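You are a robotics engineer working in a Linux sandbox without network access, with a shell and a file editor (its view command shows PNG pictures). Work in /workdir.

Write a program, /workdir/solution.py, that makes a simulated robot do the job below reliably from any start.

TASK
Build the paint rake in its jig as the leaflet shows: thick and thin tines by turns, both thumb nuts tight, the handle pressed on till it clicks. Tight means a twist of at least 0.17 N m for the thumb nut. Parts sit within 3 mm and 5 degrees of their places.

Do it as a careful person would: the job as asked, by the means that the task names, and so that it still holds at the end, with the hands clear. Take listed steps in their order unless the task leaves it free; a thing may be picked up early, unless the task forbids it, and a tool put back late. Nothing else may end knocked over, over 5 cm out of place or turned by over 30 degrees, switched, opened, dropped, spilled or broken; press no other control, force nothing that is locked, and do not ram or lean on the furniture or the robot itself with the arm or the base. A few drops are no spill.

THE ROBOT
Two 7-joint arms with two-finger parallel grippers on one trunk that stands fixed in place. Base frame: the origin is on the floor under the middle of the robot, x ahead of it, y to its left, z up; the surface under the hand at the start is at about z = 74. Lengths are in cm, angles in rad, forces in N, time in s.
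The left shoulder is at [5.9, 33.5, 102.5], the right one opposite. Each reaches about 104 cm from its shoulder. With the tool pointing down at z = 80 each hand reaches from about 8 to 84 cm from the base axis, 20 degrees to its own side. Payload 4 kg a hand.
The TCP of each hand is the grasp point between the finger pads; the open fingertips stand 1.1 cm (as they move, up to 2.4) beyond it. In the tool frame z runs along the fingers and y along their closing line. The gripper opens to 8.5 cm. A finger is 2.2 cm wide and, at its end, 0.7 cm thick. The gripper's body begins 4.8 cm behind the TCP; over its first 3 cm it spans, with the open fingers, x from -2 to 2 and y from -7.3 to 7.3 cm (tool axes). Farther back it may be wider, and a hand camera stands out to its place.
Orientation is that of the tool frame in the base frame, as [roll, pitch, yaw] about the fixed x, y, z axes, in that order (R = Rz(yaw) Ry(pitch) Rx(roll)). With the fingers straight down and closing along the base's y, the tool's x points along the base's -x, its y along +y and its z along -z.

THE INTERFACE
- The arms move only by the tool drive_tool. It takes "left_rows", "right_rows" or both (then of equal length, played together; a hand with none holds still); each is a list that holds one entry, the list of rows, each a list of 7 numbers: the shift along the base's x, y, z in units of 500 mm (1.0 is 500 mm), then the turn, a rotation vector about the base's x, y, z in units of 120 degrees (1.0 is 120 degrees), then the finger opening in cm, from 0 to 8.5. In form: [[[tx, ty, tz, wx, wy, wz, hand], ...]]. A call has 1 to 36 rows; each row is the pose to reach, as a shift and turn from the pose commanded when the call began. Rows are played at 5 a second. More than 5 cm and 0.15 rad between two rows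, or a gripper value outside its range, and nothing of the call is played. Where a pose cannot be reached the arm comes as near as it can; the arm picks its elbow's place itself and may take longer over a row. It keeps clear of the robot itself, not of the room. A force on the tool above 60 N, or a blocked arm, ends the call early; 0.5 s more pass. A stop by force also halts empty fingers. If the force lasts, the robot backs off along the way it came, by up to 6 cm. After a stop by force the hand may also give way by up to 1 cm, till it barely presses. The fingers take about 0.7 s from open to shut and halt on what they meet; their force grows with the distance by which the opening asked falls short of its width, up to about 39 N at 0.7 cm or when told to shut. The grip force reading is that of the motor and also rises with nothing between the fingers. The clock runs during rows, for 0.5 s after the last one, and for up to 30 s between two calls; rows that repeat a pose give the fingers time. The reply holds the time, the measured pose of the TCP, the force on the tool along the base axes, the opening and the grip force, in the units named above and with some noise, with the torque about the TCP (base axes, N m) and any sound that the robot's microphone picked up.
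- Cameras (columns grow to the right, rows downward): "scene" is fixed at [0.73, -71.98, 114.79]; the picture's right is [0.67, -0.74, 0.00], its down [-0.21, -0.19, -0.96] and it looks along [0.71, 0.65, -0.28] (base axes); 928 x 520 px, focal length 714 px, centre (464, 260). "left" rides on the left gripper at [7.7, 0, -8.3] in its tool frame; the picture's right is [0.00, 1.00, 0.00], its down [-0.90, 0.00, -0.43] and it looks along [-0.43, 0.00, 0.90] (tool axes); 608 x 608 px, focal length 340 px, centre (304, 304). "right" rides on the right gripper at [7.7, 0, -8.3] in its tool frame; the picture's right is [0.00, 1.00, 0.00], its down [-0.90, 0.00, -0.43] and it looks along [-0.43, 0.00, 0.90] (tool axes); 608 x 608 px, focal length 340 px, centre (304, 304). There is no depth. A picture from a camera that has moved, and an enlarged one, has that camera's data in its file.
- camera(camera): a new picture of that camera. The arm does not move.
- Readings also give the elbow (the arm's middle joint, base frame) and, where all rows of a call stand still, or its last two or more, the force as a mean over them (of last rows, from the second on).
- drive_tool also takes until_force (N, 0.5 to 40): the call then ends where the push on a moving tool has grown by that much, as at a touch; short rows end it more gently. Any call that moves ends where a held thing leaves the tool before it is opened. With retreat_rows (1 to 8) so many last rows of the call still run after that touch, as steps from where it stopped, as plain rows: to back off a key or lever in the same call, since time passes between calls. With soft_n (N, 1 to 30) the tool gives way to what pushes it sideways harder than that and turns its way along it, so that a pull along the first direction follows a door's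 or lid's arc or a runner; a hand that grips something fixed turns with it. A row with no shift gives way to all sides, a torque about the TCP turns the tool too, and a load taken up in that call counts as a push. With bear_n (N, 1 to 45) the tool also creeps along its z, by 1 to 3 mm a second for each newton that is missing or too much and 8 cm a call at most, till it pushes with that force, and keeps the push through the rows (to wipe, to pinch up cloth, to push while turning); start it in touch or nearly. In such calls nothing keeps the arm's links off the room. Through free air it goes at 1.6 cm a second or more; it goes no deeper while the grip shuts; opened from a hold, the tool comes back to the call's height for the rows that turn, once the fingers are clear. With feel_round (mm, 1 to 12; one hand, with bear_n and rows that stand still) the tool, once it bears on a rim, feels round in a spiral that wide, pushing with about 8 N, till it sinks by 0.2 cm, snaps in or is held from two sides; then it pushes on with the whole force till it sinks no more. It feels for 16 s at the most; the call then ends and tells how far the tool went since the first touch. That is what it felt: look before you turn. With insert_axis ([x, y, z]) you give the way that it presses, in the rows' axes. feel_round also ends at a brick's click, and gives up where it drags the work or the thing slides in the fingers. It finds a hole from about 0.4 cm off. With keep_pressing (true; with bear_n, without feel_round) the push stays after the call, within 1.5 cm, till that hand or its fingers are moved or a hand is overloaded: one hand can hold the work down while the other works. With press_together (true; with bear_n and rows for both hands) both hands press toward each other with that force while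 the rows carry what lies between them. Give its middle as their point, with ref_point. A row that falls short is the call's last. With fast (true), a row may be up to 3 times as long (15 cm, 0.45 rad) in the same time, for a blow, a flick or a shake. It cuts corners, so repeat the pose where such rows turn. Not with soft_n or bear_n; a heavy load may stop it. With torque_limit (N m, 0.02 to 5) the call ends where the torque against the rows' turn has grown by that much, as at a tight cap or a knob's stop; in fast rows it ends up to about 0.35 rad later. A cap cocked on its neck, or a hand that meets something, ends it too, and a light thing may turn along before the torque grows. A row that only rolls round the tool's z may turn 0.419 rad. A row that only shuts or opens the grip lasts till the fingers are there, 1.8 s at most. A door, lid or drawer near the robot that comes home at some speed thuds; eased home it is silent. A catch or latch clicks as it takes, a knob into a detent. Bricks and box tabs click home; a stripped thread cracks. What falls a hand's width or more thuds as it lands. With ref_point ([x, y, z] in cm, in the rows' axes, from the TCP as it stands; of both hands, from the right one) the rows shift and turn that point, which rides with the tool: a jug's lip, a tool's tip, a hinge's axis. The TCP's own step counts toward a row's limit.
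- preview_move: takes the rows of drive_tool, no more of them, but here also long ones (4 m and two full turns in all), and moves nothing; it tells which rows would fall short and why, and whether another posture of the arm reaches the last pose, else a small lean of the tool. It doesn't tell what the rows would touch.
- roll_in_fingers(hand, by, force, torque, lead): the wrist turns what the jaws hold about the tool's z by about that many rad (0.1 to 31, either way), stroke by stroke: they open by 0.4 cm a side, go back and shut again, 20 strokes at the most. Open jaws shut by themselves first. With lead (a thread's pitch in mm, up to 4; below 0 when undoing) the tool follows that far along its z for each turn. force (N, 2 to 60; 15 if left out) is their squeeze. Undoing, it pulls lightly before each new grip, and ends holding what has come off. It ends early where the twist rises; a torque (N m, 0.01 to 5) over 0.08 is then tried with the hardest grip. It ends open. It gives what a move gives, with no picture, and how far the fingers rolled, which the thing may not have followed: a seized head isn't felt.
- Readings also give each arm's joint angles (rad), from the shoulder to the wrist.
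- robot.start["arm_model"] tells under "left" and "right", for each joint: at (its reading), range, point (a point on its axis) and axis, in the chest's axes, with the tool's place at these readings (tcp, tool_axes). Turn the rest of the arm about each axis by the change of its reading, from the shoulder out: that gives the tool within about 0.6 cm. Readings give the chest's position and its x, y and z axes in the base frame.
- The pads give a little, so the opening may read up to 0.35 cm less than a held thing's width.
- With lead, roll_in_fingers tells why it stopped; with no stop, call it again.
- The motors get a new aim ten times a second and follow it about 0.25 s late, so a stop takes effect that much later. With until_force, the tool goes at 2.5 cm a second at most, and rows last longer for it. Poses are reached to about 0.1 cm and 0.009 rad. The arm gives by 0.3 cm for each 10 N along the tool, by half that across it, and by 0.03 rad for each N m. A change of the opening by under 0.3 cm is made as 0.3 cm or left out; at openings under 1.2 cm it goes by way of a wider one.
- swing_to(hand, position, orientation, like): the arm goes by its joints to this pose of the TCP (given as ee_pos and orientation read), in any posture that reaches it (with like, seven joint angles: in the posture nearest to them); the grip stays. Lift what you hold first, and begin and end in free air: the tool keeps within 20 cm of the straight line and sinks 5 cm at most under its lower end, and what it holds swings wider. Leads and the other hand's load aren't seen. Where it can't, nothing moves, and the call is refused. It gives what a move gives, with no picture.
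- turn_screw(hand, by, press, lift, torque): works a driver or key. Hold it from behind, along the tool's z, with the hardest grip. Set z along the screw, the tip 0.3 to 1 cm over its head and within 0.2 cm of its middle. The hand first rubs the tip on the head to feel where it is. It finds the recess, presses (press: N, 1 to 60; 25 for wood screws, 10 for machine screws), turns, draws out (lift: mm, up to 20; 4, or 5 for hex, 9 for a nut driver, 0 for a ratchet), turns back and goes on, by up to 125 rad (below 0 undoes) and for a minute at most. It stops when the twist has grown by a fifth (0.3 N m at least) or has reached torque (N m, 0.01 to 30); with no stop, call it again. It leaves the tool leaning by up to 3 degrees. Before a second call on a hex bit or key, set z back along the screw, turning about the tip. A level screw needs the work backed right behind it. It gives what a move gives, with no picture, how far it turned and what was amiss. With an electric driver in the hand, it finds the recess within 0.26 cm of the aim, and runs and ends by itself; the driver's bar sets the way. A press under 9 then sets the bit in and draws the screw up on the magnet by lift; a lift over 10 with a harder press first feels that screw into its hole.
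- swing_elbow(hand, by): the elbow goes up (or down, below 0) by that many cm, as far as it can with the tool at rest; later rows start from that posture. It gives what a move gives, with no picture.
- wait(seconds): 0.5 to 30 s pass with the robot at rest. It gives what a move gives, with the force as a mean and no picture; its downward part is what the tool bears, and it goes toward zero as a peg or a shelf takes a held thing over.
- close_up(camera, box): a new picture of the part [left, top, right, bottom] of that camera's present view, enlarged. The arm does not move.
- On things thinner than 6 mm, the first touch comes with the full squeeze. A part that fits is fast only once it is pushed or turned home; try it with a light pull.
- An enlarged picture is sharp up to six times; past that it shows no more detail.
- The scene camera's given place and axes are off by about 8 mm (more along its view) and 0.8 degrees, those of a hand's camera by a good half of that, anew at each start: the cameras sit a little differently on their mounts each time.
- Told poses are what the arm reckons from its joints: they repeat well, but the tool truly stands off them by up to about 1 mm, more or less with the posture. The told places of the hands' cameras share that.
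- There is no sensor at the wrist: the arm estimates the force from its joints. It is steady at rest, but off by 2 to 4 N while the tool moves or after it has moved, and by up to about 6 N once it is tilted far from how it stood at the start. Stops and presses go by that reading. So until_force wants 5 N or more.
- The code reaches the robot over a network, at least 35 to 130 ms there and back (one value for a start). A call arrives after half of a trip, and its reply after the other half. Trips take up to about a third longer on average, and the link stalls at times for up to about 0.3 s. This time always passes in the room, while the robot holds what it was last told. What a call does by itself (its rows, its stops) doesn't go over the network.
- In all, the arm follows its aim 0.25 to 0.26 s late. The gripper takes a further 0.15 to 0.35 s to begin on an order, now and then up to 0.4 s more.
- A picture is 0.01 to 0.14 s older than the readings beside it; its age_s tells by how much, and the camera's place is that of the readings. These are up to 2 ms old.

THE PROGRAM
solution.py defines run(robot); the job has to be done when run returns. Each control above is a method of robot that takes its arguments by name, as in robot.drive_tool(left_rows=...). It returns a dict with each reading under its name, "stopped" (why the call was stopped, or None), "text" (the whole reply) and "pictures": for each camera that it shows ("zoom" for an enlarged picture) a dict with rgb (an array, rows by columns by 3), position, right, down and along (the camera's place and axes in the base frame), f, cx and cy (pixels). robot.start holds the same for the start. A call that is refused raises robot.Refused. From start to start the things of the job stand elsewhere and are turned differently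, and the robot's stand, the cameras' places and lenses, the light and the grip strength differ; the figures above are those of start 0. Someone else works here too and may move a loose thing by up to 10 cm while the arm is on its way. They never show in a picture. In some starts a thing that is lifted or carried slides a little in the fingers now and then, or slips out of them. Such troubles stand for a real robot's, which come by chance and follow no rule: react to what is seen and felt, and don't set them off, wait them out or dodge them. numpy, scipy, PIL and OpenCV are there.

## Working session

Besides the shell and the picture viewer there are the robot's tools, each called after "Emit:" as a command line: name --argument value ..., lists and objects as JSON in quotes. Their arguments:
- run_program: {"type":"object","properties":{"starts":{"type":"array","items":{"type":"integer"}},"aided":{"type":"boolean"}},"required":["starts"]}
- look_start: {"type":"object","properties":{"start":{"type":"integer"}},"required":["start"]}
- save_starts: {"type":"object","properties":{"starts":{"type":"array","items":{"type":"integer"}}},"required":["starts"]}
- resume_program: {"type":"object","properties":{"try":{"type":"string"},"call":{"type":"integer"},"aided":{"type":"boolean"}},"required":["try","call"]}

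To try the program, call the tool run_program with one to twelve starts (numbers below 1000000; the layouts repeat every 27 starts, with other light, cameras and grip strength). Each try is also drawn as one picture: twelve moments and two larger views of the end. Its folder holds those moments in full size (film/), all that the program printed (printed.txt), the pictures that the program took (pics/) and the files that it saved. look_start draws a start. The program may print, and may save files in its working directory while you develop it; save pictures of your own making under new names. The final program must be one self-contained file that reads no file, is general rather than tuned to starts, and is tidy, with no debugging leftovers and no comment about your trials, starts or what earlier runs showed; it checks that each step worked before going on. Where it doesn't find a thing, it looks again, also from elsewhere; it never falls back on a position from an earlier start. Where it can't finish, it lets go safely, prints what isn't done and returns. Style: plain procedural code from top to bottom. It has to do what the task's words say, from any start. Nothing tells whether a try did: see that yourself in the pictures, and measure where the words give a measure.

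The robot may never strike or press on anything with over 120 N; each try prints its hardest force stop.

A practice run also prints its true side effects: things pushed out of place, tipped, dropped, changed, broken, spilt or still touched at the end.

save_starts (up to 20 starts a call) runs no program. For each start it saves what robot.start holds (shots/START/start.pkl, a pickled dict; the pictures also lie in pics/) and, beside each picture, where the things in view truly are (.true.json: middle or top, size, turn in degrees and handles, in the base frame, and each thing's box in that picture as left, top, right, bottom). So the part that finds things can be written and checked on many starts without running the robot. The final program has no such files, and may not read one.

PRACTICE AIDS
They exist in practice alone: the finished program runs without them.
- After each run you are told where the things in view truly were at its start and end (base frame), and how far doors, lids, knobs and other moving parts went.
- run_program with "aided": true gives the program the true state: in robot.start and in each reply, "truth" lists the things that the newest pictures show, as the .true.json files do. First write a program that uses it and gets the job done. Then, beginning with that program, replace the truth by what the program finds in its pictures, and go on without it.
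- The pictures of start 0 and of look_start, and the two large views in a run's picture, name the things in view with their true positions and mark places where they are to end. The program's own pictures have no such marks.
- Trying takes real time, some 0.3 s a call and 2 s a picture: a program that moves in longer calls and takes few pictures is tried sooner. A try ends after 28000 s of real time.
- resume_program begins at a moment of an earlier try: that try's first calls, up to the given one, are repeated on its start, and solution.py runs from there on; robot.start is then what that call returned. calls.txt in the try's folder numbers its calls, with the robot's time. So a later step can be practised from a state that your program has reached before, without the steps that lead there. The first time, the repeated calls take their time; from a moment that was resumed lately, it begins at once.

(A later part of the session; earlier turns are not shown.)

```bash
cd /workdir && sed -n 1,420p solution.py
```

```text
"""Build the paint rake in its jig: spine, thick tines, thin tines, clamp bar, thumb nuts, handle."""

from itertools import product

import cv2
import numpy as np
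from scipy import ndimage
from scipy.optimize import least_squares
from scipy.spatial.transform import Rotation


# ---------------------------------------------------------------- small helpers

UP = np.array([0.0, 0.0, 1.0])
HANDS = ("left", "right")
SIDE = {"left": 1, "right": -1}
OTHER = {"left": "right", "right": "left"}
NAMES = {"jig": "jig", "spine": "spine", "thick": "thick tine", "thin": "thin tine", "clamp": "clamp bar",
         "nut": "thumb nut", "handle": "handle"}


class Trouble(Exception):
    """A step could not be finished."""


class Mishap(Exception):
    """One go at a step failed; the step is begun again."""


def unit(v):
    v = np.asarray(v, float)
    return v / np.linalg.norm(v, axis=-1, keepdims=True)


def flat(v):
    return np.array([v[0], v[1], 0.0])


def at_height(p, z):
    return np.array([p[0], p[1], z])


def heading(angle):
    return np.array([np.cos(angle), np.sin(angle), 0.0])


def bearing(v):
    return np.arctan2(v[1], v[0])


def wrap(angle):
    return (angle + np.pi) % (2 * np.pi) - np.pi


def turn(vector):
    return Rotation.from_rotvec(vector).as_matrix()


def turn_between(r_from, r_to):
    return Rotation.from_matrix(r_to @ r_from.T).as_rotvec()


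def swing(a, b):
    """The shortest turn that takes the unit vector a to b, as a rotation vector."""
    axis = np.cross(a, b)
    size = np.linalg.norm(axis)
    return axis / size * np.arctan2(size, np.dot(a, b)) if size > 1e-9 else np.zeros(3)


def angle_between(a, b):
    return np.arccos(np.clip(np.dot(a, b), -1, 1))


def frame(x, z):
    """Right-handed axes with the given z and with x as near to the given one as may be."""
    z = unit(z)
    y = unit(np.cross(z, x))
    return np.column_stack([np.cross(y, z), y, z])


def pointing(yaw, z=-UP):
    """Tool axes: straight down with the camera's side toward yaw, then leant to point along z."""
    return turn(swing(-UP, unit(z))) @ frame(heading(yaw), -UP)


def leaning(toward, angle):
    """The direction that leans from straight down toward a bearing."""
    return heading(toward) * np.sin(angle) - UP * np.cos(angle)


# ---------------------------------------------------------------- the arms

UPPER_ARM, FOREARM = 42.1, 31.4
WRIST_LENGTH = 31.0     # from the TCP back to the wrist's middle
ARM_REACH = 72.0        # from the shoulder to the wrist, with a margin
ARM_FOLD = 29.0         # the same with the elbow bent as far as it goes
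TWIST_LIMIT = 2.85      # of the last joint, with a margin

robot = None
now = {}                # the newest readings
asked = {}              # the opening that each hand was last told
shoulder = {}
things = []             # all that is known on the table
mounted = {}            # the parts that are in the jig, by kind and place along it
held = {}               # for a hand that holds something: the thing, and its place and axes in the tool frame


def take_readings(readings):
    now.update({name: value for name, value in readings.items() if name != "pictures"})
    for hand, (thing, grip_p, grip_r) in held.items():
        p, r = tool(hand)
        thing.update(p=p + r @ grip_p, r=r @ grip_r)


def call(control, **arguments):
    try:
        reply = getattr(robot, control)(**arguments)
    except robot.Refused as refusal:
        raise Mishap("a call was refused: %s" % refusal)
    take_readings(reply)
    for hand in list(held):
        if "left the tool" in (reply["stopped"] or "") or opening(hand) < 0.2:
            raise Mishap("the %s slipped out of the fingers" % NAMES[held.pop(hand)[0]["kind"]])
    return reply


def tool(hand):
    return np.array(now[hand + "_ee_pos"], float), Rotation.from_euler("xyz", now[hand + "_orientation"]).as_matrix()


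def opening(hand):
    return now[hand + "_opening"]


def force(hand):
    return np.array(now[hand + "_ft_force"], float)


def fingertips(gap):
    """How far the fingertips stand beyond the TCP at this opening."""
    return np.interp(gap, [0, 1.2, 2.5, 4, 6, 7.5, 8.5], [2.4, 2.39, 2.33, 2.17, 1.83, 1.43, 1.1])


def stretch(hand, p, r):
    return np.linalg.norm(p - WRIST_LENGTH * r[:, 2] - shoulder[hand])


def twist(hand, p, r):
    """The tool's roll, counted from the posture in which the last joint is at mid-range."""
    arm = p - WRIST_LENGTH * r[:, 2] - shoulder[hand]
    across = np.cross(UP, arm)
    neutral = frame(np.cross(r[:, 2], across), r[:, 2])
    return np.arctan2(-r[:, 0] @ neutral[:, 1], r[:, 0] @ neutral[:, 0])


def wrist_bend(hand, p, r):
    """How far the tool is bent down from the forearm's line, with the elbow up. Past zero the wrist may flip."""
    arm = p - WRIST_LENGTH * r[:, 2] - shoulder[hand]
    length = np.linalg.norm(arm)
    dip = np.arccos(np.clip((length ** 2 + FOREARM ** 2 - UPPER_ARM ** 2) / (2 * length * FOREARM), -1, 1))
    return r[:, 2] @ turn(unit(np.cross(UP, arm)) * (dip + np.pi / 2)) @ arm / length


def reachable(hand, p, r):
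    return (ARM_FOLD < stretch(hand, p, r) < ARM_REACH and abs(twist(hand, p, r)) < TWIST_LIMIT
            and wrist_bend(hand, p, r) > 0.15)


def row(shift, rotation, gap):
    return [*(np.asarray(shift) / 50), *(np.asarray(rotation) / np.radians(120)), float(gap)]


def drive(hand, shift=(0, 0, 0), rotation=(0, 0, 0), step=3.0, rest=0, **options):
    """One straight move from the pose last commanded, in rows of at most step cm."""
    shift, rotation = np.array(shift, float), np.array(rotation, float)
    n = min(int(max(np.linalg.norm(shift) / step, np.linalg.norm(rotation) / 0.12)) + 1, 36 - rest)
    rows = [row(shift * k, rotation * k, asked[hand]) for k in np.minimum(np.arange(1, n + rest + 1) / n, 1)]
    return call("drive_tool", **{hand + "_rows": [rows]}, **options)


def set_fingers(hand, gap):
    asked[hand] = gap
    drive(hand)
    for _ in range(4):
        before = opening(hand)
        if abs(before - gap) < 0.2:
            break
        drive(hand)
        if abs(opening(hand) - before) < 0.05:
            break
    return opening(hand)


def path_between(hand, p0, r0, p, r, step):
    """Poses on a straight line to (p, r), rolling the way that keeps the last joint in range."""
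    start = twist(hand, p0, r0)
    if np.allclose(r0, tool(hand)[1], atol=0.05):
        joints = now[hand + "_joint angles"]
        last, flipped = -SIDE[hand] * joints[6], abs(joints[4]) > 2
        start = last if flipped else last + wrap(start - last)
    lean = swing(r0[:, 2], r[:, 2])
    roll = -turn_between(turn(lean) @ r0, r) @ r[:, 2]
    if np.linalg.norm(lean) > 0.05 or abs(roll) > 0.3:
        twists = [twist(hand, p0 + (p - p0) * k, turn(lean * k) @ r0 @ turn(-UP * roll * k))
                  for k in np.linspace(0, 1, 21)]
        roll -= 2 * np.pi * np.round((start + wrap(np.diff(twists)).sum()) / (2 * np.pi))
    n = int(max(np.linalg.norm(p - p0) / step, (np.linalg.norm(lean) + abs(roll)) / 0.14)) + 1
    return [(p0 + (p - p0) * k, turn(lean * k) @ r0 @ turn(-UP * roll * k)) for k in np.arange(1, n + 1) / n]


def go(hand, p, r=None, gap=None):
    """Move the tool straight to a pose, gently if it holds something; tells whether it got there."""
    p = np.asarray(p, float)
    r = tool(hand)[1] if r is None else r
    if gap is not None:
        asked[hand] = gap
    poses = [tool(hand)] + path_between(hand, *tool(hand), p, r, 2.0 if hand in held else 4.0)
    for first in range(0, len(poses) - 1, 20):
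        p0, r0 = poses[first]
        rows = [row(pk - p0, turn_between(r0, rk), asked[hand]) for pk, rk in poses[first + 1:first + 21]]
        if call("drive_tool", **{hand + "_rows": [rows]})["stopped"]:
            return False
    p1, r1 = tool(hand)
    return np.linalg.norm(p1 - p) < 0.6 and np.linalg.norm(turn_between(r1, r)) < 0.05


def settle(hand, p, r, points=((0, 0, 0),), within=0.05, tries=8):
    """Nudge the tool till the given points of its frame are where the pose (p, r) has them."""
    points = np.array(points, float)
    for k in range(tries):
        p1, r1 = tool(hand)
        miss = np.linalg.norm(((p1 - p) + points @ (r1 - r).T) * [1, 1, 0.4], axis=1).max()
        if miss < within * (1 + 0.08 * k):
            return
        rotation = turn_between(r1, r)
        middle = points.mean(axis=0)
        gain = 1.0 if miss > 0.2 else 0.7
        drive(hand, gain * (p + r @ middle - p1 - turn(rotation) @ r1 @ middle), gain * rotation)


# ---------------------------------------------------------------- the hand cameras

CAMERA_PLACE = np.array([7.7, 0.0, -8.3])       # in the tool frame
PICTURE = 608
mount = {hand: np.zeros(6) for hand in HANDS}   # shift and turn of each camera from where it is said to be
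told_mount = {}                                 # each camera's told place and axes on the tool, and their bias
table = {"z": 74.0, "front": 0.0, "left": 99.0}  # its height, its near edge, and how far left the hands may go
table_tint = {}                                 # the table's colour as each camera sees it


def gripper_boxes(gap):
    """The gripper's shape in the tool frame, as rows of [low corner, high corner]."""
    tip, half = fingertips(gap), gap / 2
    finger = [((-1.1, half, tip - 3.8), (1.1, half + 0.75, tip)),
              ((-1.1, half + 0.7, tip - 3.8), (1.1, half + 1.5, tip - 0.9)),
              ((-1.4, half, tip - 6.5), (1.4, half + 3.1, tip - 3.3)),
              ((-2.0, half + 0.3, -9.0), (2.0, 6.4 + gap / 9, tip - 5.6))]
    mirrored = [((lo[0], -hi[1], lo[2]), (hi[0], -lo[1], hi[2])) for lo, hi in finger]
    body = [((-2.0, -4.5, -9.0), (2.0, 4.5, -4.8)), ((-3.8, -4.5, -15.0), (3.8, 4.5, -7.0))]
    return np.array(finger + mirrored + body)


def aim_view(view, offset):
    """Set a view's place and axes from the told ones and the camera's offset on its mount."""
    view["at"] = view["told_at"] + view["told_axes"] @ offset[:3]
    view["axes"] = view["told_axes"] @ turn(offset[3:])
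    return view


def as_view(hand, shot):
    """A picture with its camera's pose. That pose is newer than the arm's last readings, so it replaces them."""
    told_axes = Rotation.from_matrix(np.column_stack([shot["right"], shot["down"], shot["along"]])).as_matrix()
    view = {"hand": hand, "rgb": shot["rgb"], "f": shot["f"], "middle": np.array([shot["cx"], shot["cy"]]) - 0.5,
            "told_at": np.array(shot["position"], float), "told_axes": told_axes}
    if hand in told_mount:
        place, axes, bias = told_mount[hand]
        view["told_at"] -= bias
        r = view["told_axes"] @ axes.T
        take_readings({hand + "_ee_pos": view["told_at"] - r @ place,
                       hand + "_orientation": Rotation.from_matrix(r).as_euler("xyz")})
    view.update(tool=tool(hand), gap=opening(hand), moving=[hand_body(*tool(OTHER[hand]), opening(OTHER[hand]))])
    if hand in held:
        view["moving"].append(dict(held[hand][0]))
    return aim_view(view, mount[hand])


def tie_to_tool(hand, views):
    """Split the told camera places into a place on the tool and a level bias, and take the bias off."""
    terms = np.vstack([np.hstack([view["tool"][1], np.eye(3)[:, :2]]) for view in views])
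    offsets = np.concatenate([view["told_at"] - view["tool"][0] for view in views])
    solved = np.linalg.lstsq(terms, offsets, rcond=None)[0]
    axes = Rotation.from_matrix([view["tool"][1].T @ view["told_axes"] for view in views]).mean().as_matrix()
    told_mount[hand] = solved[:3], axes, flat(solved[3:])
    for view in views:
        view["told_at"] -= flat(solved[3:])
        aim_view(view, mount[hand])


def picture(hand):
    return as_view(hand, call("camera", camera=hand)["pictures"][hand])


def enlarged(hand, points, margin=1.0):
    """A picture of the part of the view that holds these points."""
    p, r = tool(hand)
    place, axes, _ = told_mount[hand]
    view = aim_view({"told_at": p + r @ place, "told_axes": r @ axes, "middle": PICTURE / 2,
                     "f": robot.start["pictures"][hand]["f"]}, mount[hand])
    points = np.atleast_2d(points)
    depth = np.maximum(depth_of(view, points), 3)
    uv = np.clip(project(view, points), 0, PICTURE)
    half = int(max(np.ptp(uv, axis=0).max() / 2 + margin * view["f"] / depth.min(), PICTURE / 12 + 1))
    if half > 0.42 * PICTURE:
        return picture(hand)
    u, v = np.clip((uv.min(axis=0) + uv.max(axis=0)) / 2, half, PICTURE - half).astype(int).tolist()
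    reply = call("close_up", camera=hand, box=[u - half, v - half, u + half, v + half])
    return as_view(hand, reply["pictures"]["zoom"])


def depth_of(view, points):
    return (points - view["at"]) @ view["axes"][:, 2]


def project(view, points):
    q = (points - view["at"]) @ view["axes"]
    return q[..., :2] / np.maximum(q[..., 2:], 0.5) * view["f"] + view["middle"]


def rays(view, uv):
    flat_uv = (uv - view["middle"]) / view["f"]
    return unit(np.concatenate([flat_uv, np.ones_like(flat_uv[..., :1])], axis=-1) @ view["axes"].T)


def in_sight(view, points, margin=0.1):
    """Which points lie inside the picture and are not hidden by the gripper."""
    uv = project(view, points)
    seen = (depth_of(view, points) > 3) & (uv > 3).all(axis=-1) & (uv < PICTURE - 4).all(axis=-1)
    p, r = view["tool"]
    eye = (view["at"] - p) @ r
    line = ((points - view["at"]) @ r).astype(np.float32) + 1e-6
    for low, high in gripper_boxes(view["gap"]):
        a, b = (low - margin - eye) / line, (high + margin - eye) / line
        enter, leave = np.minimum(a, b).max(axis=-1), np.maximum(a, b).min(axis=-1)
        seen &= (enter > leave) | (enter > 1) | (leave < 0)
    return seen


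def sample(view, uv, sigma=0.7):
    """The picture's colours, blurred by sigma, at a grid of pixel places."""
    uv = np.clip(uv, 0, PICTURE - 1).astype(np.float32)
    left, top = np.maximum(uv.min(axis=(0, 1)) - 4 * sigma, 0).astype(int)
    right, bottom = (uv.max(axis=(0, 1)) + 4 * sigma + 2).astype(int)
    piece = cv2.GaussianBlur(view["rgb"][top:bottom, left:right].astype(np.float32), (0, 0), sigma)
    return cv2.remap(piece, uv - np.float32([left, top]), None, cv2.INTER_LINEAR, borderMode=cv2.BORDER_REPLICATE)


def level_grid(middle, half, step):
    ticks = np.arange(-half, half + 1) * step
    x, y = np.meshgrid(ticks, ticks)
    return np.dstack([x, y, np.zeros_like(x)]) + middle


def viewpoint(hand, target, distance, yaw, z=-UP, slant=0.25):
    """A tool pose that has the target at that distance from the camera, slant rad off the tool's axis."""
    sight = np.array([-np.sin(slant), 0, np.cos(slant)])
    outward = bearing(target - shoulder[hand])
    for lean in np.arange(0, 0.9, 0.05):
        r = turn(swing(-UP, leaning(outward, lean))) @ pointing(yaw, z)
        p = target - r @ (CAMERA_PLACE + distance * sight)
        if stretch(hand, p, r) < ARM_REACH - 3:
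            break
    return p, r


def match_patch(view, template, point, reach, least):
    """Where in the view a level patch round the point looks like the template, or None."""
    step = 0.07
    area = sample(view, project(view, level_grid(point, len(template) // 2 + reach, step)))
    score = cv2.matchTemplate(area, template, cv2.TM_CCOEFF_NORMED)
    v, u = np.unravel_index(score.argmax(), score.shape)
    if score[v, u] < least or min(u, v) == 0 or max(u, v) == 2 * reach:
        return None
    q = score[v - 1:v + 2, u - 1:u + 2].astype(float)
    slope = np.array([q[1, 2] - q[1, 0], q[2, 1] - q[0, 1]]) / 2
    mixed = (q[2, 2] + q[0, 0] - q[0, 2] - q[2, 0]) / 4
    curve = np.array([[q[1, 2] + q[1, 0] - 2 * q[1, 1], mixed], [mixed, q[2, 1] + q[0, 1] - 2 * q[1, 1]]])
    if np.linalg.eigvalsh(curve)[1] > -0.003:
        return None
    shift = np.array([u, v]) - reach - np.linalg.solve(curve, slope)
    return project(view, point + np.append(shift * step, 0))


def landmarks(views, middle):
    """Corners and spots near table height, each with the view that shows it."""
    grid = level_grid(middle, 300, 0.1)
    marks = []
    for view in views[::2]:
        grey = cv2.GaussianBlur(sample(view, project(view, grid)).mean(axis=2), (0, 0), 1.2)
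        mask = cv2.erode(in_sight(view, grid).astype(np.uint8), np.ones((21, 21)))
        corners = cv2.goodFeaturesToTrack(grey, 70, 0.01, 12, mask=mask, blockSize=9)
        for u, v in [] if corners is None else corners[:, 0].astype(int):
            if all(np.linalg.norm(grid[v, u] - point) > 1 for point, _ in marks):
                marks.append((grid[v, u], view))
    return marks


def calibrate(hand, views, middle):
    """Find how the camera sits on its mount from landmarks seen in several views; gives the landmarks."""
    marks = landmarks(views, middle)
    offset = mount[hand].copy()
    for reach, least in ((22, 0.85), (6, 0.93), (3, 0.95)):
        uv, weight = np.zeros((len(marks), len(views), 2)), np.zeros((len(marks), len(views)))
        seen = [in_sight(view, np.array([point for point, _ in marks]), 0.4) for view in views]
        for i, (point, source) in enumerate(marks):
            template = sample(source, project(source, level_grid(point, 11, 0.07)))
            for k, view in enumerate(views):
                found = match_patch(view, template, point, reach, least) if seen[k][i] else None
                if found is not None:
                    uv[i, k], weight[i, k] = found, 1
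        good = weight.sum(axis=1) >= 3
```

```bash
cd /workdir && sed -n 420,960p solution.py
```

```text
        good = weight.sum(axis=1) >= 3
        if good.sum() < 10:
            return None
        uv, weight, marks = uv[good], weight[good], [mark for mark, keep in zip(marks, good) if keep]

        def misses(trial):
            eyes = np.array([aim_view(view, trial)["at"] for view in views])
            lines = np.stack([rays(view, uv[:, k]) for k, view in enumerate(views)], axis=1)
            across = (np.eye(3) - lines[..., :, None] * lines[..., None, :]) * weight[..., None, None]
            points = np.linalg.solve(across.sum(axis=1), (across @ eyes[..., None]).sum(axis=1))[..., 0]
            return np.cross(points[:, None] - eyes, lines), points

        for scale in (0.2, 0.05, 0.03):
            offset = least_squares(lambda trial: misses(trial)[0][weight > 0].ravel(), offset, loss="cauchy",
                                   f_scale=scale, x_scale=[1, 1, 1, 0.02, 0.02, 0.02]).x
            miss, points = misses(offset)
            miss = np.linalg.norm(miss, axis=2)
            weight = (weight > 0) / (1 + (miss / (3 * scale)) ** 2)
        marks = [(point, source) for point, (_, source) in zip(points, marks)]
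    if np.median(miss[weight > 0]) > 0.08:
        return None
    mount[hand] = offset
    return points


# ---------------------------------------------------------------- the shapes of the parts
# A shape is a table of edge points (place, tangent, the two faces' normals, smooth or sharp)
# and a list of solids (low corner, high corner, round or square), both in the part's own frame.

def block(low, high):
    low, high, axes = np.array(low, float), np.array(high, float), np.eye(3)
    edges = []
    for i, j, k in ((0, 1, 2), (1, 2, 0), (2, 0, 1)):
        n = int(2.5 * np.sqrt(high[i] - low[i]) + (high[i] - low[i]) / 3) + 1
        for along in low[i] + (np.arange(n) + 0.5) / n * (high[i] - low[i]):
            for a, side_j in ((low[j], -1), (high[j], 1)):
                for b, side_k in ((low[k], -1), (high[k], 1)):
                    point = along * axes[i] + a * axes[j] + b * axes[k]
                    edges.append([*point, *axes[i], *(side_j * axes[j]), *(side_k * axes[k]), 0])
    return {"edges": np.array(edges), "solids": [(low, high, False)]}


def rim(x, radius, z, first, second, smooth=False):
    """Edge points of a level circle between two faces, whose normals are given as (outward, upward)."""
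    edges = []
    for out in map(heading, np.linspace(0, 2 * np.pi, int(18 + 16 * radius), endpoint=False)):
        edges.append([*([x, 0, z] + radius * out), *np.cross(UP, out),
                      *(first[0] * out + first[1] * UP), *(second[0] * out + second[1] * UP), smooth])
    return edges


def hole(x, radius, z, facing):
    return {"edges": np.array(rim(x, radius, z, (0, facing), (0, facing))), "solids": []}


def lathe(x, profile):
    """A turned shape about an upright axis; the profile lists (radius, z) from the bottom up."""
    profile = np.array(profile, float)
    slopes = unit(np.diff(profile, axis=0))
    normals = np.vstack([(0, -1), slopes[:, ::-1] * [1, -1], (0, 1)])
    edges, solids = [], []
    for (radius, z), below, above in zip(profile, normals, normals[1:]):
        edges += rim(x, radius, z, below, above, smooth=below[0] * above[0] != 0)
    for start, end, slope, normal in zip(profile, profile[1:], slopes, normals[1:]):
        radius, length = min(start[0], end[0]), end[1] - start[1]
        if length < 0.3:
            continue
        solids.append((np.array([x - radius, -radius, start[1]]), np.array([x + radius, radius, end[1]]), True))
        n = int(length / 0.3) + 1
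        for radius, z in start + np.outer((np.arange(n) + 0.5) / n, end - start):
            for angle in np.arange(36) * np.pi / 18:
                out, before, after = heading(angle), heading(angle - np.pi / 36), heading(angle + np.pi / 36)
                edges.append([*([x, 0, z] + radius * out), *(slope[0] * out + slope[1] * UP),
                              *(normal[0] * before + normal[1] * UP), *(normal[0] * after + normal[1] * UP), 1])
    return {"edges": np.array(edges), "solids": solids}


def joined(*pieces):
    return {"edges": np.vstack([piece["edges"] for piece in pieces if len(piece["edges"])]),
            "solids": [solid for piece in pieces for solid in piece["solids"]]}


def jig_post(end):
    def piece(low, high):
        return block(*np.sort(np.array([low, high]) * [end, 1, 1], axis=0))

    def wall(low, high):
        edges = piece(low, high)["edges"]
        return {"edges": edges[edges[:, 2] == POCKET_TOP], "solids": piece(low, high)["solids"]}

    return joined(piece((9.27, -2.18, 1.1), (12.72, 2.18, POCKET_FLOOR)),
                  wall((9.7, 1.55, POCKET_FLOOR), (11.88, 2.2, POCKET_TOP)),
                  wall((9.7, -2.2, POCKET_FLOOR), (11.88, -1.55, POCKET_TOP)),
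                  wall((12.08, -2.2, POCKET_FLOOR), (12.72, 2.2, POCKET_TOP)))


def tine(radius):
    return lathe(0, [(0.09, -4.0), (radius, -3.1), (radius, 0), (0.62, 0), (0.62, 0.93), (0.565, 1.0)])


CORNERS = np.array(list(np.ndindex(2, 2, 2)))
POCKET_FLOOR, POCKET_TOP = 5.8, 6.6
STUDS = (-10.2, 10.2)
HOLES = {"thick": (-7.2, -2.4, 2.4, 7.2), "thin": (-4.8, 0.0, 4.8)}
BORE = {"thick": 0.385, "thin": 0.23}
SHAPES = {
    "jig": joined(block((-13.48, -3.96, 0.1), (13.48, 3.96, 1.1)), jig_post(1), jig_post(-1)),
    "spine": joined(block((-11.78, -1.29, 0), (11.78, 1.29, 1.4)),
                    *[lathe(x, [(0.28, 1.4), (0.28, 4.4), (0.205, 4.5)]) for x in STUDS],
                    *[hole(x, BORE[kind], z, facing) for kind in HOLES for x in HOLES[kind]
                      for z, facing in ((0, -1), (1.4, 1))]),
    "thick": tine(0.358),
    "thin": tine(0.204),
    "clamp": joined(block((-11.77, -1.28, 0.02), (11.77, 1.28, 0.99)),
                    lathe(0, [(0.39, 1.0), (0.39, 2.29), (0.28, 2.4)]),
                    *[hole(x, 0.39, z, facing) for x in STUDS for z, facing in ((0, -1), (1.0, 1))]),
    "nut": joined(lathe(0, [(1.158, 0), (1.235, 0.085), (1.235, 1.115), (1.158, 1.2)]),
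                  hole(0, 0.412, 0, -1), hole(0, 0.333, 1.2, 1)),
    "handle": joined(lathe(0, [(1.38, 0), (1.38, 1.7), (1.05, 2.65), (1.33, 4.3), (1.33, 7.1), (0.97, 7.8)]),
                     hole(0, 0.55, 0, -1)),
    "board": block((-13, -10, 0), (13, 10, 0.9)),
    "rack": joined(block((-11, -8.5, 0), (11, 8.5, 0.9)), dict(block((-9.4, -5, 0.9), (9.4, 5, 5.1)), edges=[])),
    "leaflet": block((-21.5, 0, 0), (21.5, 8, 28.2)),
}


def part(kind, p, r):
    return {"kind": kind, "p": np.array(p, float), "r": r, "score": 0.0}


def slid_by(thing, shift):
    return dict(thing, p=thing["p"] + shift)


def place_of(thing, points):
    """Points of a thing's own frame, in the base frame."""
    return thing["p"] + np.asarray(points, float) @ thing["r"].T


def own(thing, points):
    return (points - thing["p"]) @ thing["r"]


# ---------------------------------------------------------------- fitting a shape to pictures

FREE = (3, 3, 3, 0.5, 0.5, 0.5)                 # how far a pose may be off: along and about three axes
ON_TABLE = (3, 3, 0.1, 0.003, 0.003, 0.5)


def hidden_by(thing, eye, points):
    """Which points the thing hides from the eye."""
    eye, lines = own(thing, eye), (points - eye) @ thing["r"] + 1e-9
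    hidden = np.zeros(len(points), bool)
    for low, high, is_round in SHAPES[thing["kind"]]["solids"]:
        a, b = (low + 0.02 - eye) / lines, (high - 0.02 - eye) / lines
        enter, leave = np.minimum(a, b).max(axis=1), np.maximum(a, b).min(axis=1)
        if is_round:
            offset, run = (eye - (low + high) / 2)[:2], lines[:, :2]
            length = (run ** 2).sum(axis=1)
            nearest = -run @ offset / length
            chord = nearest ** 2 - (offset @ offset - ((high[0] - low[0]) / 2 - 0.02) ** 2) / length
            half = np.sign(chord) * np.sqrt(abs(chord))
            enter, leave = np.maximum(enter, nearest - half), np.minimum(leave, nearest + half)
        hidden |= (enter < leave) & (enter < 1) & (leave > 0)
    return hidden


def visible_edges(thing, view, others):
    """The thing's edge points that the view shows, and their tangents."""
    edges = SHAPES[thing["kind"]]["edges"]
    sight = own(thing, view["at"]) - edges[:, :3]
    first, second = (sight * edges[:, 6:9]).sum(axis=1) > 0, (sight * edges[:, 9:12]).sum(axis=1) > 0
    edges = edges[np.where(edges[:, 12] > 0, first != second, first | second)]
    points, tangents = place_of(thing, edges[:, :3]), edges[:, 3:6] @ thing["r"].T
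    seen = in_sight(view, points, 0.05) & (abs((unit(points - view["at"]) * tangents).sum(axis=1)) < 0.97)
    for other in [thing, *others, *view["moving"]] if seen.any() else []:
        seen &= ~hidden_by(other, view["at"], points)
    return points[seen], tangents[seen]


def edge_profiles(thing, view, others, reach):
    """For each visible edge point: how it moves with the pose, and the picture's edges across it (cm)."""
    points, tangents = visible_edges(thing, view, others)
    if len(points) < 4:
        return None
    normals = unit(np.cross(tangents, points - view["at"]))
    uv = project(view, points)
    along = unit(project(view, points + 0.01 * tangents) - uv)
    across = along[:, ::-1] * [1, -1]
    scale = ((project(view, points + 0.01 * normals) - uv) * across).sum(axis=1) / 0.01
    pixel = 1 / np.median(abs(scale))
    step = max(reach, 4 * pixel) / 12
    offsets = np.arange(-14, 15) * step
    line = uv[:, None] + (scale[:, None] * offsets)[..., None] * across[:, None]
    sigma = float(np.clip(np.round(1.4 * step / pixel) / 2, 0.7, 2.5))
    lines = np.vstack([line + shift * sigma * along[:, None] for shift in (-2, 0, 2)])
    colour = np.mean(np.split(sample(view, lines, sigma), 3), axis=0)
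    change = (colour[:, 2:] - colour[:, :-2]) / (colour.mean(axis=1, keepdims=True) + 20)
    grey = change.mean(axis=2, keepdims=True)
    strength = np.sqrt(grey[..., 0] ** 2 + 2 * ((change - grey) ** 2).sum(axis=2)) * max(sigma, 1.2) * pixel / step
    before, here, after = strength[:, :-2], strength[:, 1:-1], strength[:, 2:]
    peak = (here > before) & (here >= after)
    places = offsets[2:-2] + step * np.where(peak, (after - before) / (2 * (2 * here - before - after) + 1e-9), 0)
    rival = ndimage.maximum_filter1d(here, 2 * int(max(4 * pixel / step, 4)) + 1, axis=1)
    return (np.hstack([normals, np.cross(points - thing["p"], normals)]), places,
            peak * here ** 2 / (here ** 2 + 0.05 ** 2 + (0.3 * rival) ** 2), np.full(len(points), 0.012 + 0.4 * pixel))


def best_leap(motion, places, strength, stiffness, axes, reach):
    """Of many trial changes of the pose, the one that brings most edge points near an edge."""
    extent = (motion ** 2).mean(axis=0).reshape(2, 3).sum(axis=1).repeat(3) * [1, 1, 1, 8, 8, 8]
    spread = np.linalg.inv(stiffness + np.diag(extent) / (0.45 * reach) ** 2)
    nearness = np.zeros((len(motion), 31), np.float32)
    point, peak = np.nonzero(strength * (abs(places) < 1.2 * reach))
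    nearness[point, np.round(places[point, peak] / (0.1 * reach)).astype(int) + 15] = strength[point, peak]
    nearness = cv2.GaussianBlur(nearness, (9, 1), 1.5)
    directions = np.kron(np.eye(2), axes).T
    batches = [np.random.default_rng(0).normal(size=(200, 6)) @ np.linalg.cholesky(spread).T]
    batches += [np.outer(np.linspace(-3, 3, 25), d / np.sqrt(d @ np.linalg.solve(spread, d))) for d in directions] * 2
    change = np.zeros(6)
    for batch in batches:
        trials = np.vstack([change, change + batch])
        tick = np.round(trials @ motion.T / (0.1 * reach)).clip(-15, 15).astype(int) + 15
        gain, strain = nearness[np.arange(len(motion)), tick].sum(axis=1), (trials @ stiffness * trials).sum(axis=1)
        change = trials[(gain - strain / 4).argmax()]
    return change


def fit(thing, views, reach, slack=FREE, axes=np.eye(3), others=()):
    """The thing moved so that its edges lie on those in the views, with the share that do as its score.

    Edges are sought within reach cm; slack says how far the pose may be off along and about the axes."""
    start, thing = thing, dict(thing)
    stiffness = np.kron(np.eye(2), axes) @ np.diag(np.array(slack, float) ** -2) @ np.kron(np.eye(2), axes.T)
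    for reach in [r for r in (reach, reach / 2, reach / 4) if r > 0.15] + [0.12, 0.1]:
        found = [f for f in (edge_profiles(thing, view, others, reach) for view in views) if f]
        if not found:
            return dict(start, score=0.0)
        motion, places, strength, noise = (np.concatenate(column) for column in zip(*found))
        so_far = np.concatenate([thing["p"] - start["p"], turn_between(start["r"], thing["r"])])
        change = best_leap(motion, places, strength, stiffness, thing["r"], reach) if reach > 0.15 else np.zeros(6)
        each = np.arange(len(places))
        for width in reach * np.array([0.4, 0.4, 0.3, 0.3, 0.2, 0.2]):
            spread = np.hypot(width, noise)
            appeal = strength / (1 + ((places - (motion @ change)[:, None]) / spread[:, None]) ** 2) ** 2
            best = appeal.argmax(axis=1)
            weight = appeal[each, best] / spread ** 2 / 4
            change = np.linalg.solve(motion.T * weight @ motion + stiffness,
                                     motion.T * weight @ places[each, best] - stiffness @ so_far)
        thing.update(p=thing["p"] + change[:3], r=turn(change[3:]) @ thing["r"])
    close = abs(places - (motion @ change)[:, None]) < 2 * noise[:, None] + 0.01
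    return dict(thing, score=(strength * close).max(axis=1).sum() / (len(places) + 5))


# ---------------------------------------------------------------- finding things by colour and outline

# The bounds of each kind's colour against the table's: log red/green, log green/blue, log brightness.
COLOURS = {
    "jig": ((-9, -0.9, -9), (-0.27, -0.15, 0.3)),
    "board": ((-0.09, -0.02, 0.13), (0.05, 0.3, 9)),
    "rack": ((-0.09, -0.02, 0.13), (0.07, 0.4, 9)),
    "leaflet": ((-0.3, -0.35, 0.1), (-0.1, -0.1, 9)),
    "spine": ((0.045, 0.05, -0.9), (0.35, 0.6, 9)),
    "clamp": ((-0.07, -9, -9), (9, -0.5, 9)),
    "handle": ((0.1, -0.03, -1.2), (0.6, 0.7, 0.05)),
    "nut": ((-0.32, -0.37, -9), (0.08, 0.25, -0.3), (-0.27, -0.37, -9), (-0.1, -0.13, 0.15)),   # dull, or with a sheen
    "thick": ((-0.15, 0.28, -1.3), (0.3, 9, 9)),
    "thin": ((-0.3, -0.35, -0.7), (-0.06, -0.02, 9)),
}
# How each kind may show from above, the usual way first: length, width, and heights over the table.
ANY_HEIGHT = (0.5, 1.5, 2.7, 4.1, 5.6, 6.8, 8.0, 9.4, 10.8)
FOOTPRINTS = {
    "jig": [(27, 8, [1.0])],
    "board": [(26, 20, [0.9])],
    "rack": [(22, 17, [0.9])],
    "leaflet": [(42, 3, [1.0])],
    "spine": [(23.6, 2.4, [1.6]), (23.6, 2.4, ANY_HEIGHT[1:7])],
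    "clamp": [(23.6, 2.4, [1.4]), (23.6, 2.4, ANY_HEIGHT[1:])],
    "handle": [(7.8, 2.6, [2.0]), (7.8, 2.6, ANY_HEIGHT[1:]), (2.4, 2.4, [7.5, 8.5, 17.0])],
    "nut": [(2.4, 2.4, [1.5]), (2.4, 2.4, ANY_HEIGHT[1:])],
    "thick": [(1.2, 1.2, [6.1, 8.2]), (4.6, 0.6, ANY_HEIGHT[:7])],
    "thin": [(1.2, 1.2, [6.1, 8.2]), (4.6, 0.4, ANY_HEIGHT[:7])],
}
STANDS = ("board", "rack", "jig")
BARS = ("spine", "clamp")
MIDDLE = {"spine": 0.7, "clamp": 0.5, "nut": 0.6, "handle": 3.9, "thick": -1.5, "thin": -1.5}
CELL = 0.25
POOR_FIT, GOOD_FIT, SURE_FIT = 0.4, 0.5, 0.7


def tint(colour):
    red, green, blue = np.moveaxis(np.log(colour + 4), -1, 0)
    return np.stack([red - green, green - blue, (red + green + blue) / 3], axis=-1)


def tint_picture(view):
    """The view's colours against the table's, with nan where the gripper is in the way."""
    if "tint" not in view:
        colours = tint(cv2.GaussianBlur(view["rgb"].astype(np.float32), (0, 0), 1.0)) - table_tint[view["hand"]]
        pixels = np.dstack(np.meshgrid(*[np.arange(1.5, PICTURE, 4)] * 2))
        colours[~in_sight(view, view["at"] + 30 * rays(view, pixels)).repeat(4, axis=0).repeat(4, axis=1)] = np.nan
        bare = colours[np.hypot(colours[..., 0], colours[..., 1]) < 0.04]
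        view["tint"] = (colours - [0, 0, np.median(bare[:, 2]) if len(bare) > 5000 else 0]).astype(np.float16)
    return view["tint"]


def top_view(views, grid, others):
    """The colours that most of the views see at the points of a level grid, looking past the other things."""
    height, layers = grid[0, 0, 2], np.empty((len(views), *grid.shape), np.float32)
    for view, layer in zip(views, layers):
        colours = tint_picture(view).astype(np.float32)
        for other in others + view["moving"][1:]:
            for low, high, _ in SHAPES[other["kind"]]["solids"]:
                box = place_of(other, low + CORNERS * (high - low))
                if box[:, 2].max() > height + 0.6 and depth_of(view, box).min() > 3:
                    box[:, 2] = np.maximum(box[:, 2], height)
                    cv2.fillConvexPoly(colours, cv2.convexHull(project(view, box).astype(np.int32)), (np.nan,) * 3)
        layer[:] = cv2.remap(colours, project(view, grid).astype(np.float32), None, cv2.INTER_NEAREST,
                             borderValue=(np.nan,) * 3)
    layers.sort(axis=0)
    count = np.isfinite(layers).sum(axis=0, keepdims=True)
    upper, lower = np.take_along_axis(layers, count // 2, 0), np.take_along_axis(layers, (count - 1) // 2, 0)
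    return np.nan_to_num(upper + lower)[0] / 2


def likeness(colours, kind):
    bounds, softness = np.float32(COLOURS[kind]).reshape(-1, 2, 3), np.float32([0.05, 0.08, 0.2])
    return np.max([np.clip(0.5 + np.minimum(colours - low, high - colours) / softness, 0, 1).prod(axis=-1)
                   for low, high in bounds], axis=0)


def ridges(colours, yaw):
    """From 0 to 1, how far each point of a top view differs in the same way from both sides of a line."""
    u, v = np.round(heading(yaw + np.pi / 2)[:2] / CELL).astype(int)
    both = (colours - np.roll(colours, (v, u), (0, 1))) * (colours - np.roll(colours, (-v, -u), (0, 1)))
    return np.sqrt(np.clip(both @ np.float32([1, 1, 0.1]) / 0.12 ** 2, 0, 1))


def colour_share(thing, views, others):
    """How much of the thing, as the views show it, has its kind's colour."""
    low, high, _ = SHAPES[thing["kind"]]["solids"][-1 if thing["kind"] in BORE else 0]
    points = place_of(thing, low + np.random.default_rng(0).uniform(0.2, 0.8, (40, 3)) * (high - low))
    shares = []
    for view in views:
        seen = in_sight(view, points, 0.4)
        for other in others:
            seen &= ~hidden_by(other, view["at"], points)
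        u, v = project(view, points[seen]).round().astype(int).T
        shares += list(likeness(tint_picture(view)[v, u], thing["kind"]))
    return np.nansum(shares) / (len(shares) + 5)


def spots_at(kind, colours, grid, length, width):
    """Where a top view has a patch of the kind's colour and of that size, as (score, place, bearing)."""
    like = likeness(colours, kind)
    border = 1.0 if length < 5 else 1.5
    offsets = level_grid(np.zeros(3), int((np.hypot(length, width) / 2 + 2 * border) / CELL), CELL)
    score, best_yaw = np.full(like.shape, -1, np.float32), np.zeros(like.shape)
    for yaw in np.arange(0, np.pi, min(1.2 / length, 0.16)) if length > width else [0.0]:
        u, v = abs(offsets @ heading(yaw)), abs(offsets @ heading(yaw + np.pi / 2))
        outside = np.maximum(u - length / 2, v - width / 2) if length > width else np.hypot(u, v) - width / 2
        inner, ring = outside < 0, (outside > 0.3) & (outside < 0.3 + border)
        match = cv2.filter2D(like * ridges(colours, yaw) if width < 1 else like, -1,
                             inner / inner.sum() - ring / ring.sum(), borderType=cv2.BORDER_CONSTANT)
        best_yaw[match > score] = yaw
        score = np.maximum(score, match)
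    peaks = (score == ndimage.maximum_filter(score, int(min(width, 6) / CELL) + 4)) & (score > 0.2)
    return list(zip(score[peaks], grid[peaks], best_yaw[peaks]))


def how_far(point):
    return min(np.linalg.norm(flat(point - shoulder[hand])) for hand in HANDS)


def spots(kind, views, middle, radius, others, footprint):
    """Places and bearings where the kind may be, the likeliest first. A high one needs something to rest on."""
    length, width, heights = footprint
    found, kept = [], []
    if kind == "nut" and ("clamp", 0) in mounted:
        found += [(1, seat_of(kind, along)["p"] + 1.3 * UP, 0) for along in STUDS if (kind, along) not in mounted]
    for height in heights:
        grid = level_grid(at_height(middle, table["z"] + height), int(radius / CELL), CELL)
        found += spots_at(kind, top_view(views, grid, others), grid, length, width)
    for _, point, yaw in sorted(found, key=lambda spot: -spot[0])[:80]:
        rests = point[2] < table["z"] + 3 or any(
            distance_to(other, point[None]) < (9 if kind == "handle" else length / 2 + 1.5)
            for other in others if other["kind"] != "leaflet")
        apart = all(np.linalg.norm((point - other) * [1, 1, 0.6]) > max(1.0, length / 12) for other, _ in kept)
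        if rests and apart and how_far(point) < 101 and point[0] > table["front"] and point[1] < table["left"]:
            kept.append((point, yaw))
    return kept


def resting_poses(kind, point, yaw, footprint):
    """The ways in which a part with that footprint may rest at the point."""
    length, width, heights = footprint
    level = turn(UP * yaw)
    if kind in STANDS:
        return [part(kind, at_height(point, table["z"]), level)]
    if kind in BARS:
        pitches = (0, 0.3, -0.3) if len(heights) > 1 else [0]
        turns = [level @ turn([0, pitch, 0]) @ turn([roll, 0, 0])
                 for pitch in pitches for roll in (0, 1.57, -1.57, 1.9, -1.9, 2.4, -2.4, np.pi)]
    elif kind == "nut":
        turns = [level] + [turn(heading(k * np.pi / 3) * 0.7) for k in range(6)]
        turns += [turn(heading(k * np.pi / 4) * 1.57) for k in range(4)] + [turn([np.pi, 0, 0])]
    elif length > width:
        rises = (0.13, 0.45, -0.2) if kind in BORE else (0, 0.4, -0.4)
        turns = [frame(UP, end * heading(yaw) + rise * UP) for rise in rises for end in (1, -1)]
    elif kind == "handle":
        return [part(kind, point - 7.6 * UP, level), part(kind, point + 0.2 * UP, turn([np.pi, 0, 0]))]
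    else:
        return [part(kind, point - UP, level)]
    return [part(kind, point - min(width / 8, 0.3) * UP - MIDDLE[kind] * r[:, 2], r) for r in turns]


def middle_of(thing):
    return place_of(thing, UP * MIDDLE.get(thing["kind"], 0))


def fits_well(thing, margin=0.0):
    """Whether a fit is to be believed. Bright steel shows a faint outline; grain in the dark can pass for a nut's."""
    return thing["score"] > GOOD_FIT + margin + {"thin": -0.09, "nut": 0.06}.get(thing["kind"], 0)


def could_rest(thing, others):
    """Whether a part in this pose neither floats nor reaches into the table or a stand, other than into a hole."""
    if thing["kind"] in BORE and thing["r"][2, 2] > 0.95:
        neck = place_of(thing, [(0, 0, -0.7)])
        return any(distance_to(other, neck) < 0 and abs(own(other, neck)[0, 0]) < 8.5
                   for other in others if other["kind"] in ("rack", "spine"))
    points = skin(thing)
    ground = np.full(len(points), table["z"])
    for stand in [other for other in others if other["kind"] in STANDS]:
        for low, high, _ in SHAPES[stand["kind"]]["solids"]:
            over = (abs(own(stand, points) - (low + high) / 2) < (high - low) / 2 - 0.4)[:, :2].all(axis=1)
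            ground[over] = np.maximum(ground[over], stand["p"][2] + high[2])
    return (ground - points[:, 2]).max() < 0.7 and clearance(thing, others) < 0.8


def best_fit(kind, views, point, yaw, footprint, others):
    """The part as it fits the views best near a spot. One that is far off, or a lying thin tine, is never sure."""
    slack = ON_TABLE if kind in STANDS else (3, 3, 0.3, 0.02, 0.02, 0.5) if footprint[0] < 2 else FREE
    views = [view for view in views if in_sight(view, point + level_grid(np.zeros(3), 1, footprint[0] / 3)).any()]
    views = sorted(views, key=lambda view: np.linalg.norm(view["at"] - point))[:10]
    reach = 2.4 if kind in STANDS else 0.6 if footprint[0] < 5 else 1.2

    def tried(guess, reach):
        found = fit(guess, views, reach, slack, others=others)
        return found if kind in STANDS or could_rest(found, others) else dict(found, score=0.0)

    fits = []
    for guess in resting_poses(kind, point, yaw, footprint):
        fits.append(tried(guess, reach))
        best = max(fits, key=lambda one: one["score"] - 0.06 * (kind in BARS and one["r"][2, 2] < -0.9))
        if len(fits) % {"nut": 1, "spine": 8, "clamp": 8}.get(kind, 2) == 0 and best["score"] > SURE_FIT + 0.04:
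            break
    if best["score"]:
        best = tried(best, 0.5)
    if how_far(point) > 80 or kind == "thin" and best["r"][2, 2] < 0.95:
        best["score"] = min(best["score"], SURE_FIT)
    return best if colour_share(best, views, others) > 0.35 else dict(best, score=0.0)


def is_known(thing, others):
    """Whether a like part among the others already takes this one's place."""
    like = list(BORE) if thing["kind"] in BORE else [thing["kind"]]
    return any(other["kind"] in like and distance_to(other, middle_of(thing)[None]) < 0.2 for other in others)


def search(kind, views, middle, radius, others, count=1):
    """Things of a kind that seem to be within the radius, the best fitting first; ends once count are sure."""
    found = []
    for footprint in FOOTPRINTS[kind]:
        for point, yaw in spots(kind, views, middle, radius, others, footprint)[:count + 5]:
            sure = [thing for thing in found if thing["score"] > SURE_FIT]
            if len(sure) < count and all(distance_to(thing, point[None]) > 0.3 for thing in sure):
                near = [other for other in others + sure if np.linalg.norm(other["p"] - point) < 40]
                thing = best_fit(kind, views, point, yaw, footprint, near)
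                if thing["score"] > POOR_FIT and (kind in STANDS or not is_known(thing, others + sure)):
                    found.append(thing)
        if sum(thing["score"] > SURE_FIT for thing in found) >= count:
            break
    found.sort(key=lambda thing: -thing["score"])
    return [thing for k, thing in enumerate(found) if not is_known(thing, found[:k])]


def find_leaflet(views):
    """The leaflet, which leans back from the long white line of its foot."""
    for point, yaw in spots("leaflet", views, np.array([75, 0, 0]), 45, [], FOOTPRINTS["leaflet"][0]):
        if abs(np.cos(yaw)) < 0.6:
            level = turn(UP * (yaw - np.pi))
            return [part("leaflet", at_height(point - 1.5 * level[:, 1], table["z"]), level @ turn([-0.3, 0, 0]))]
    return []


# ---------------------------------------------------------------- moving clear of things

CAMERA_AND_WRIST = np.array([((3.8, -2.5, -13.0), (11.0, 2.5, -7.3)), ((-5.5, -5.5, -31.0), (5.5, 5.5, -15.0))])


def all_of(kind):
    return [thing for thing in things if thing["kind"] == kind]


def others_than(*some):
    """The things on the table, without the given ones and without what the hands hold."""
    some += tuple(thing for thing, _, _ in held.values())
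    return [thing for thing in things if not any(thing is one for one in some)]


def is_loose(thing):
    return any(thing is other for other in others_than(*mounted.values()))


def hand_body(p, r, gap):
    """A gripper with its camera and wrist, as a thing of its own."""
    gap = round(gap, 1)
    if gap not in SHAPES:
        SHAPES[gap] = joined(*[block(*box) for box in np.vstack([gripper_boxes(gap), CAMERA_AND_WRIST])])
    return part(gap, p, r)


def skin(thing):
    """Some points on a thing's surface, with all its corners."""
    shape = SHAPES[thing["kind"]]
    if "skin" not in shape:
        corners = [low + CORNERS * (high - low) for low, high, is_round in shape["solids"] if not is_round]
        shape["skin"] = np.vstack([shape["edges"][::len(shape["edges"]) // 250 + 1, :3]] + corners)
    return place_of(thing, shape["skin"])


def distance_to(thing, points):
    """The least distance from the points to the thing, below zero where one is inside."""
    points, least = own(thing, points), np.inf
    for low, high, is_round in SHAPES[thing["kind"]]["solids"]:
        out = abs(points - (low + high) / 2)
        if is_round:
            out[:, :2] = np.column_stack([np.hypot(out[:, 0], out[:, 1]), np.zeros(len(out))])
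        out -= (high - low) / 2
        least = min(least, (np.linalg.norm(np.maximum(out, 0), axis=1) + np.minimum(out.max(axis=1), 0)).min())
```

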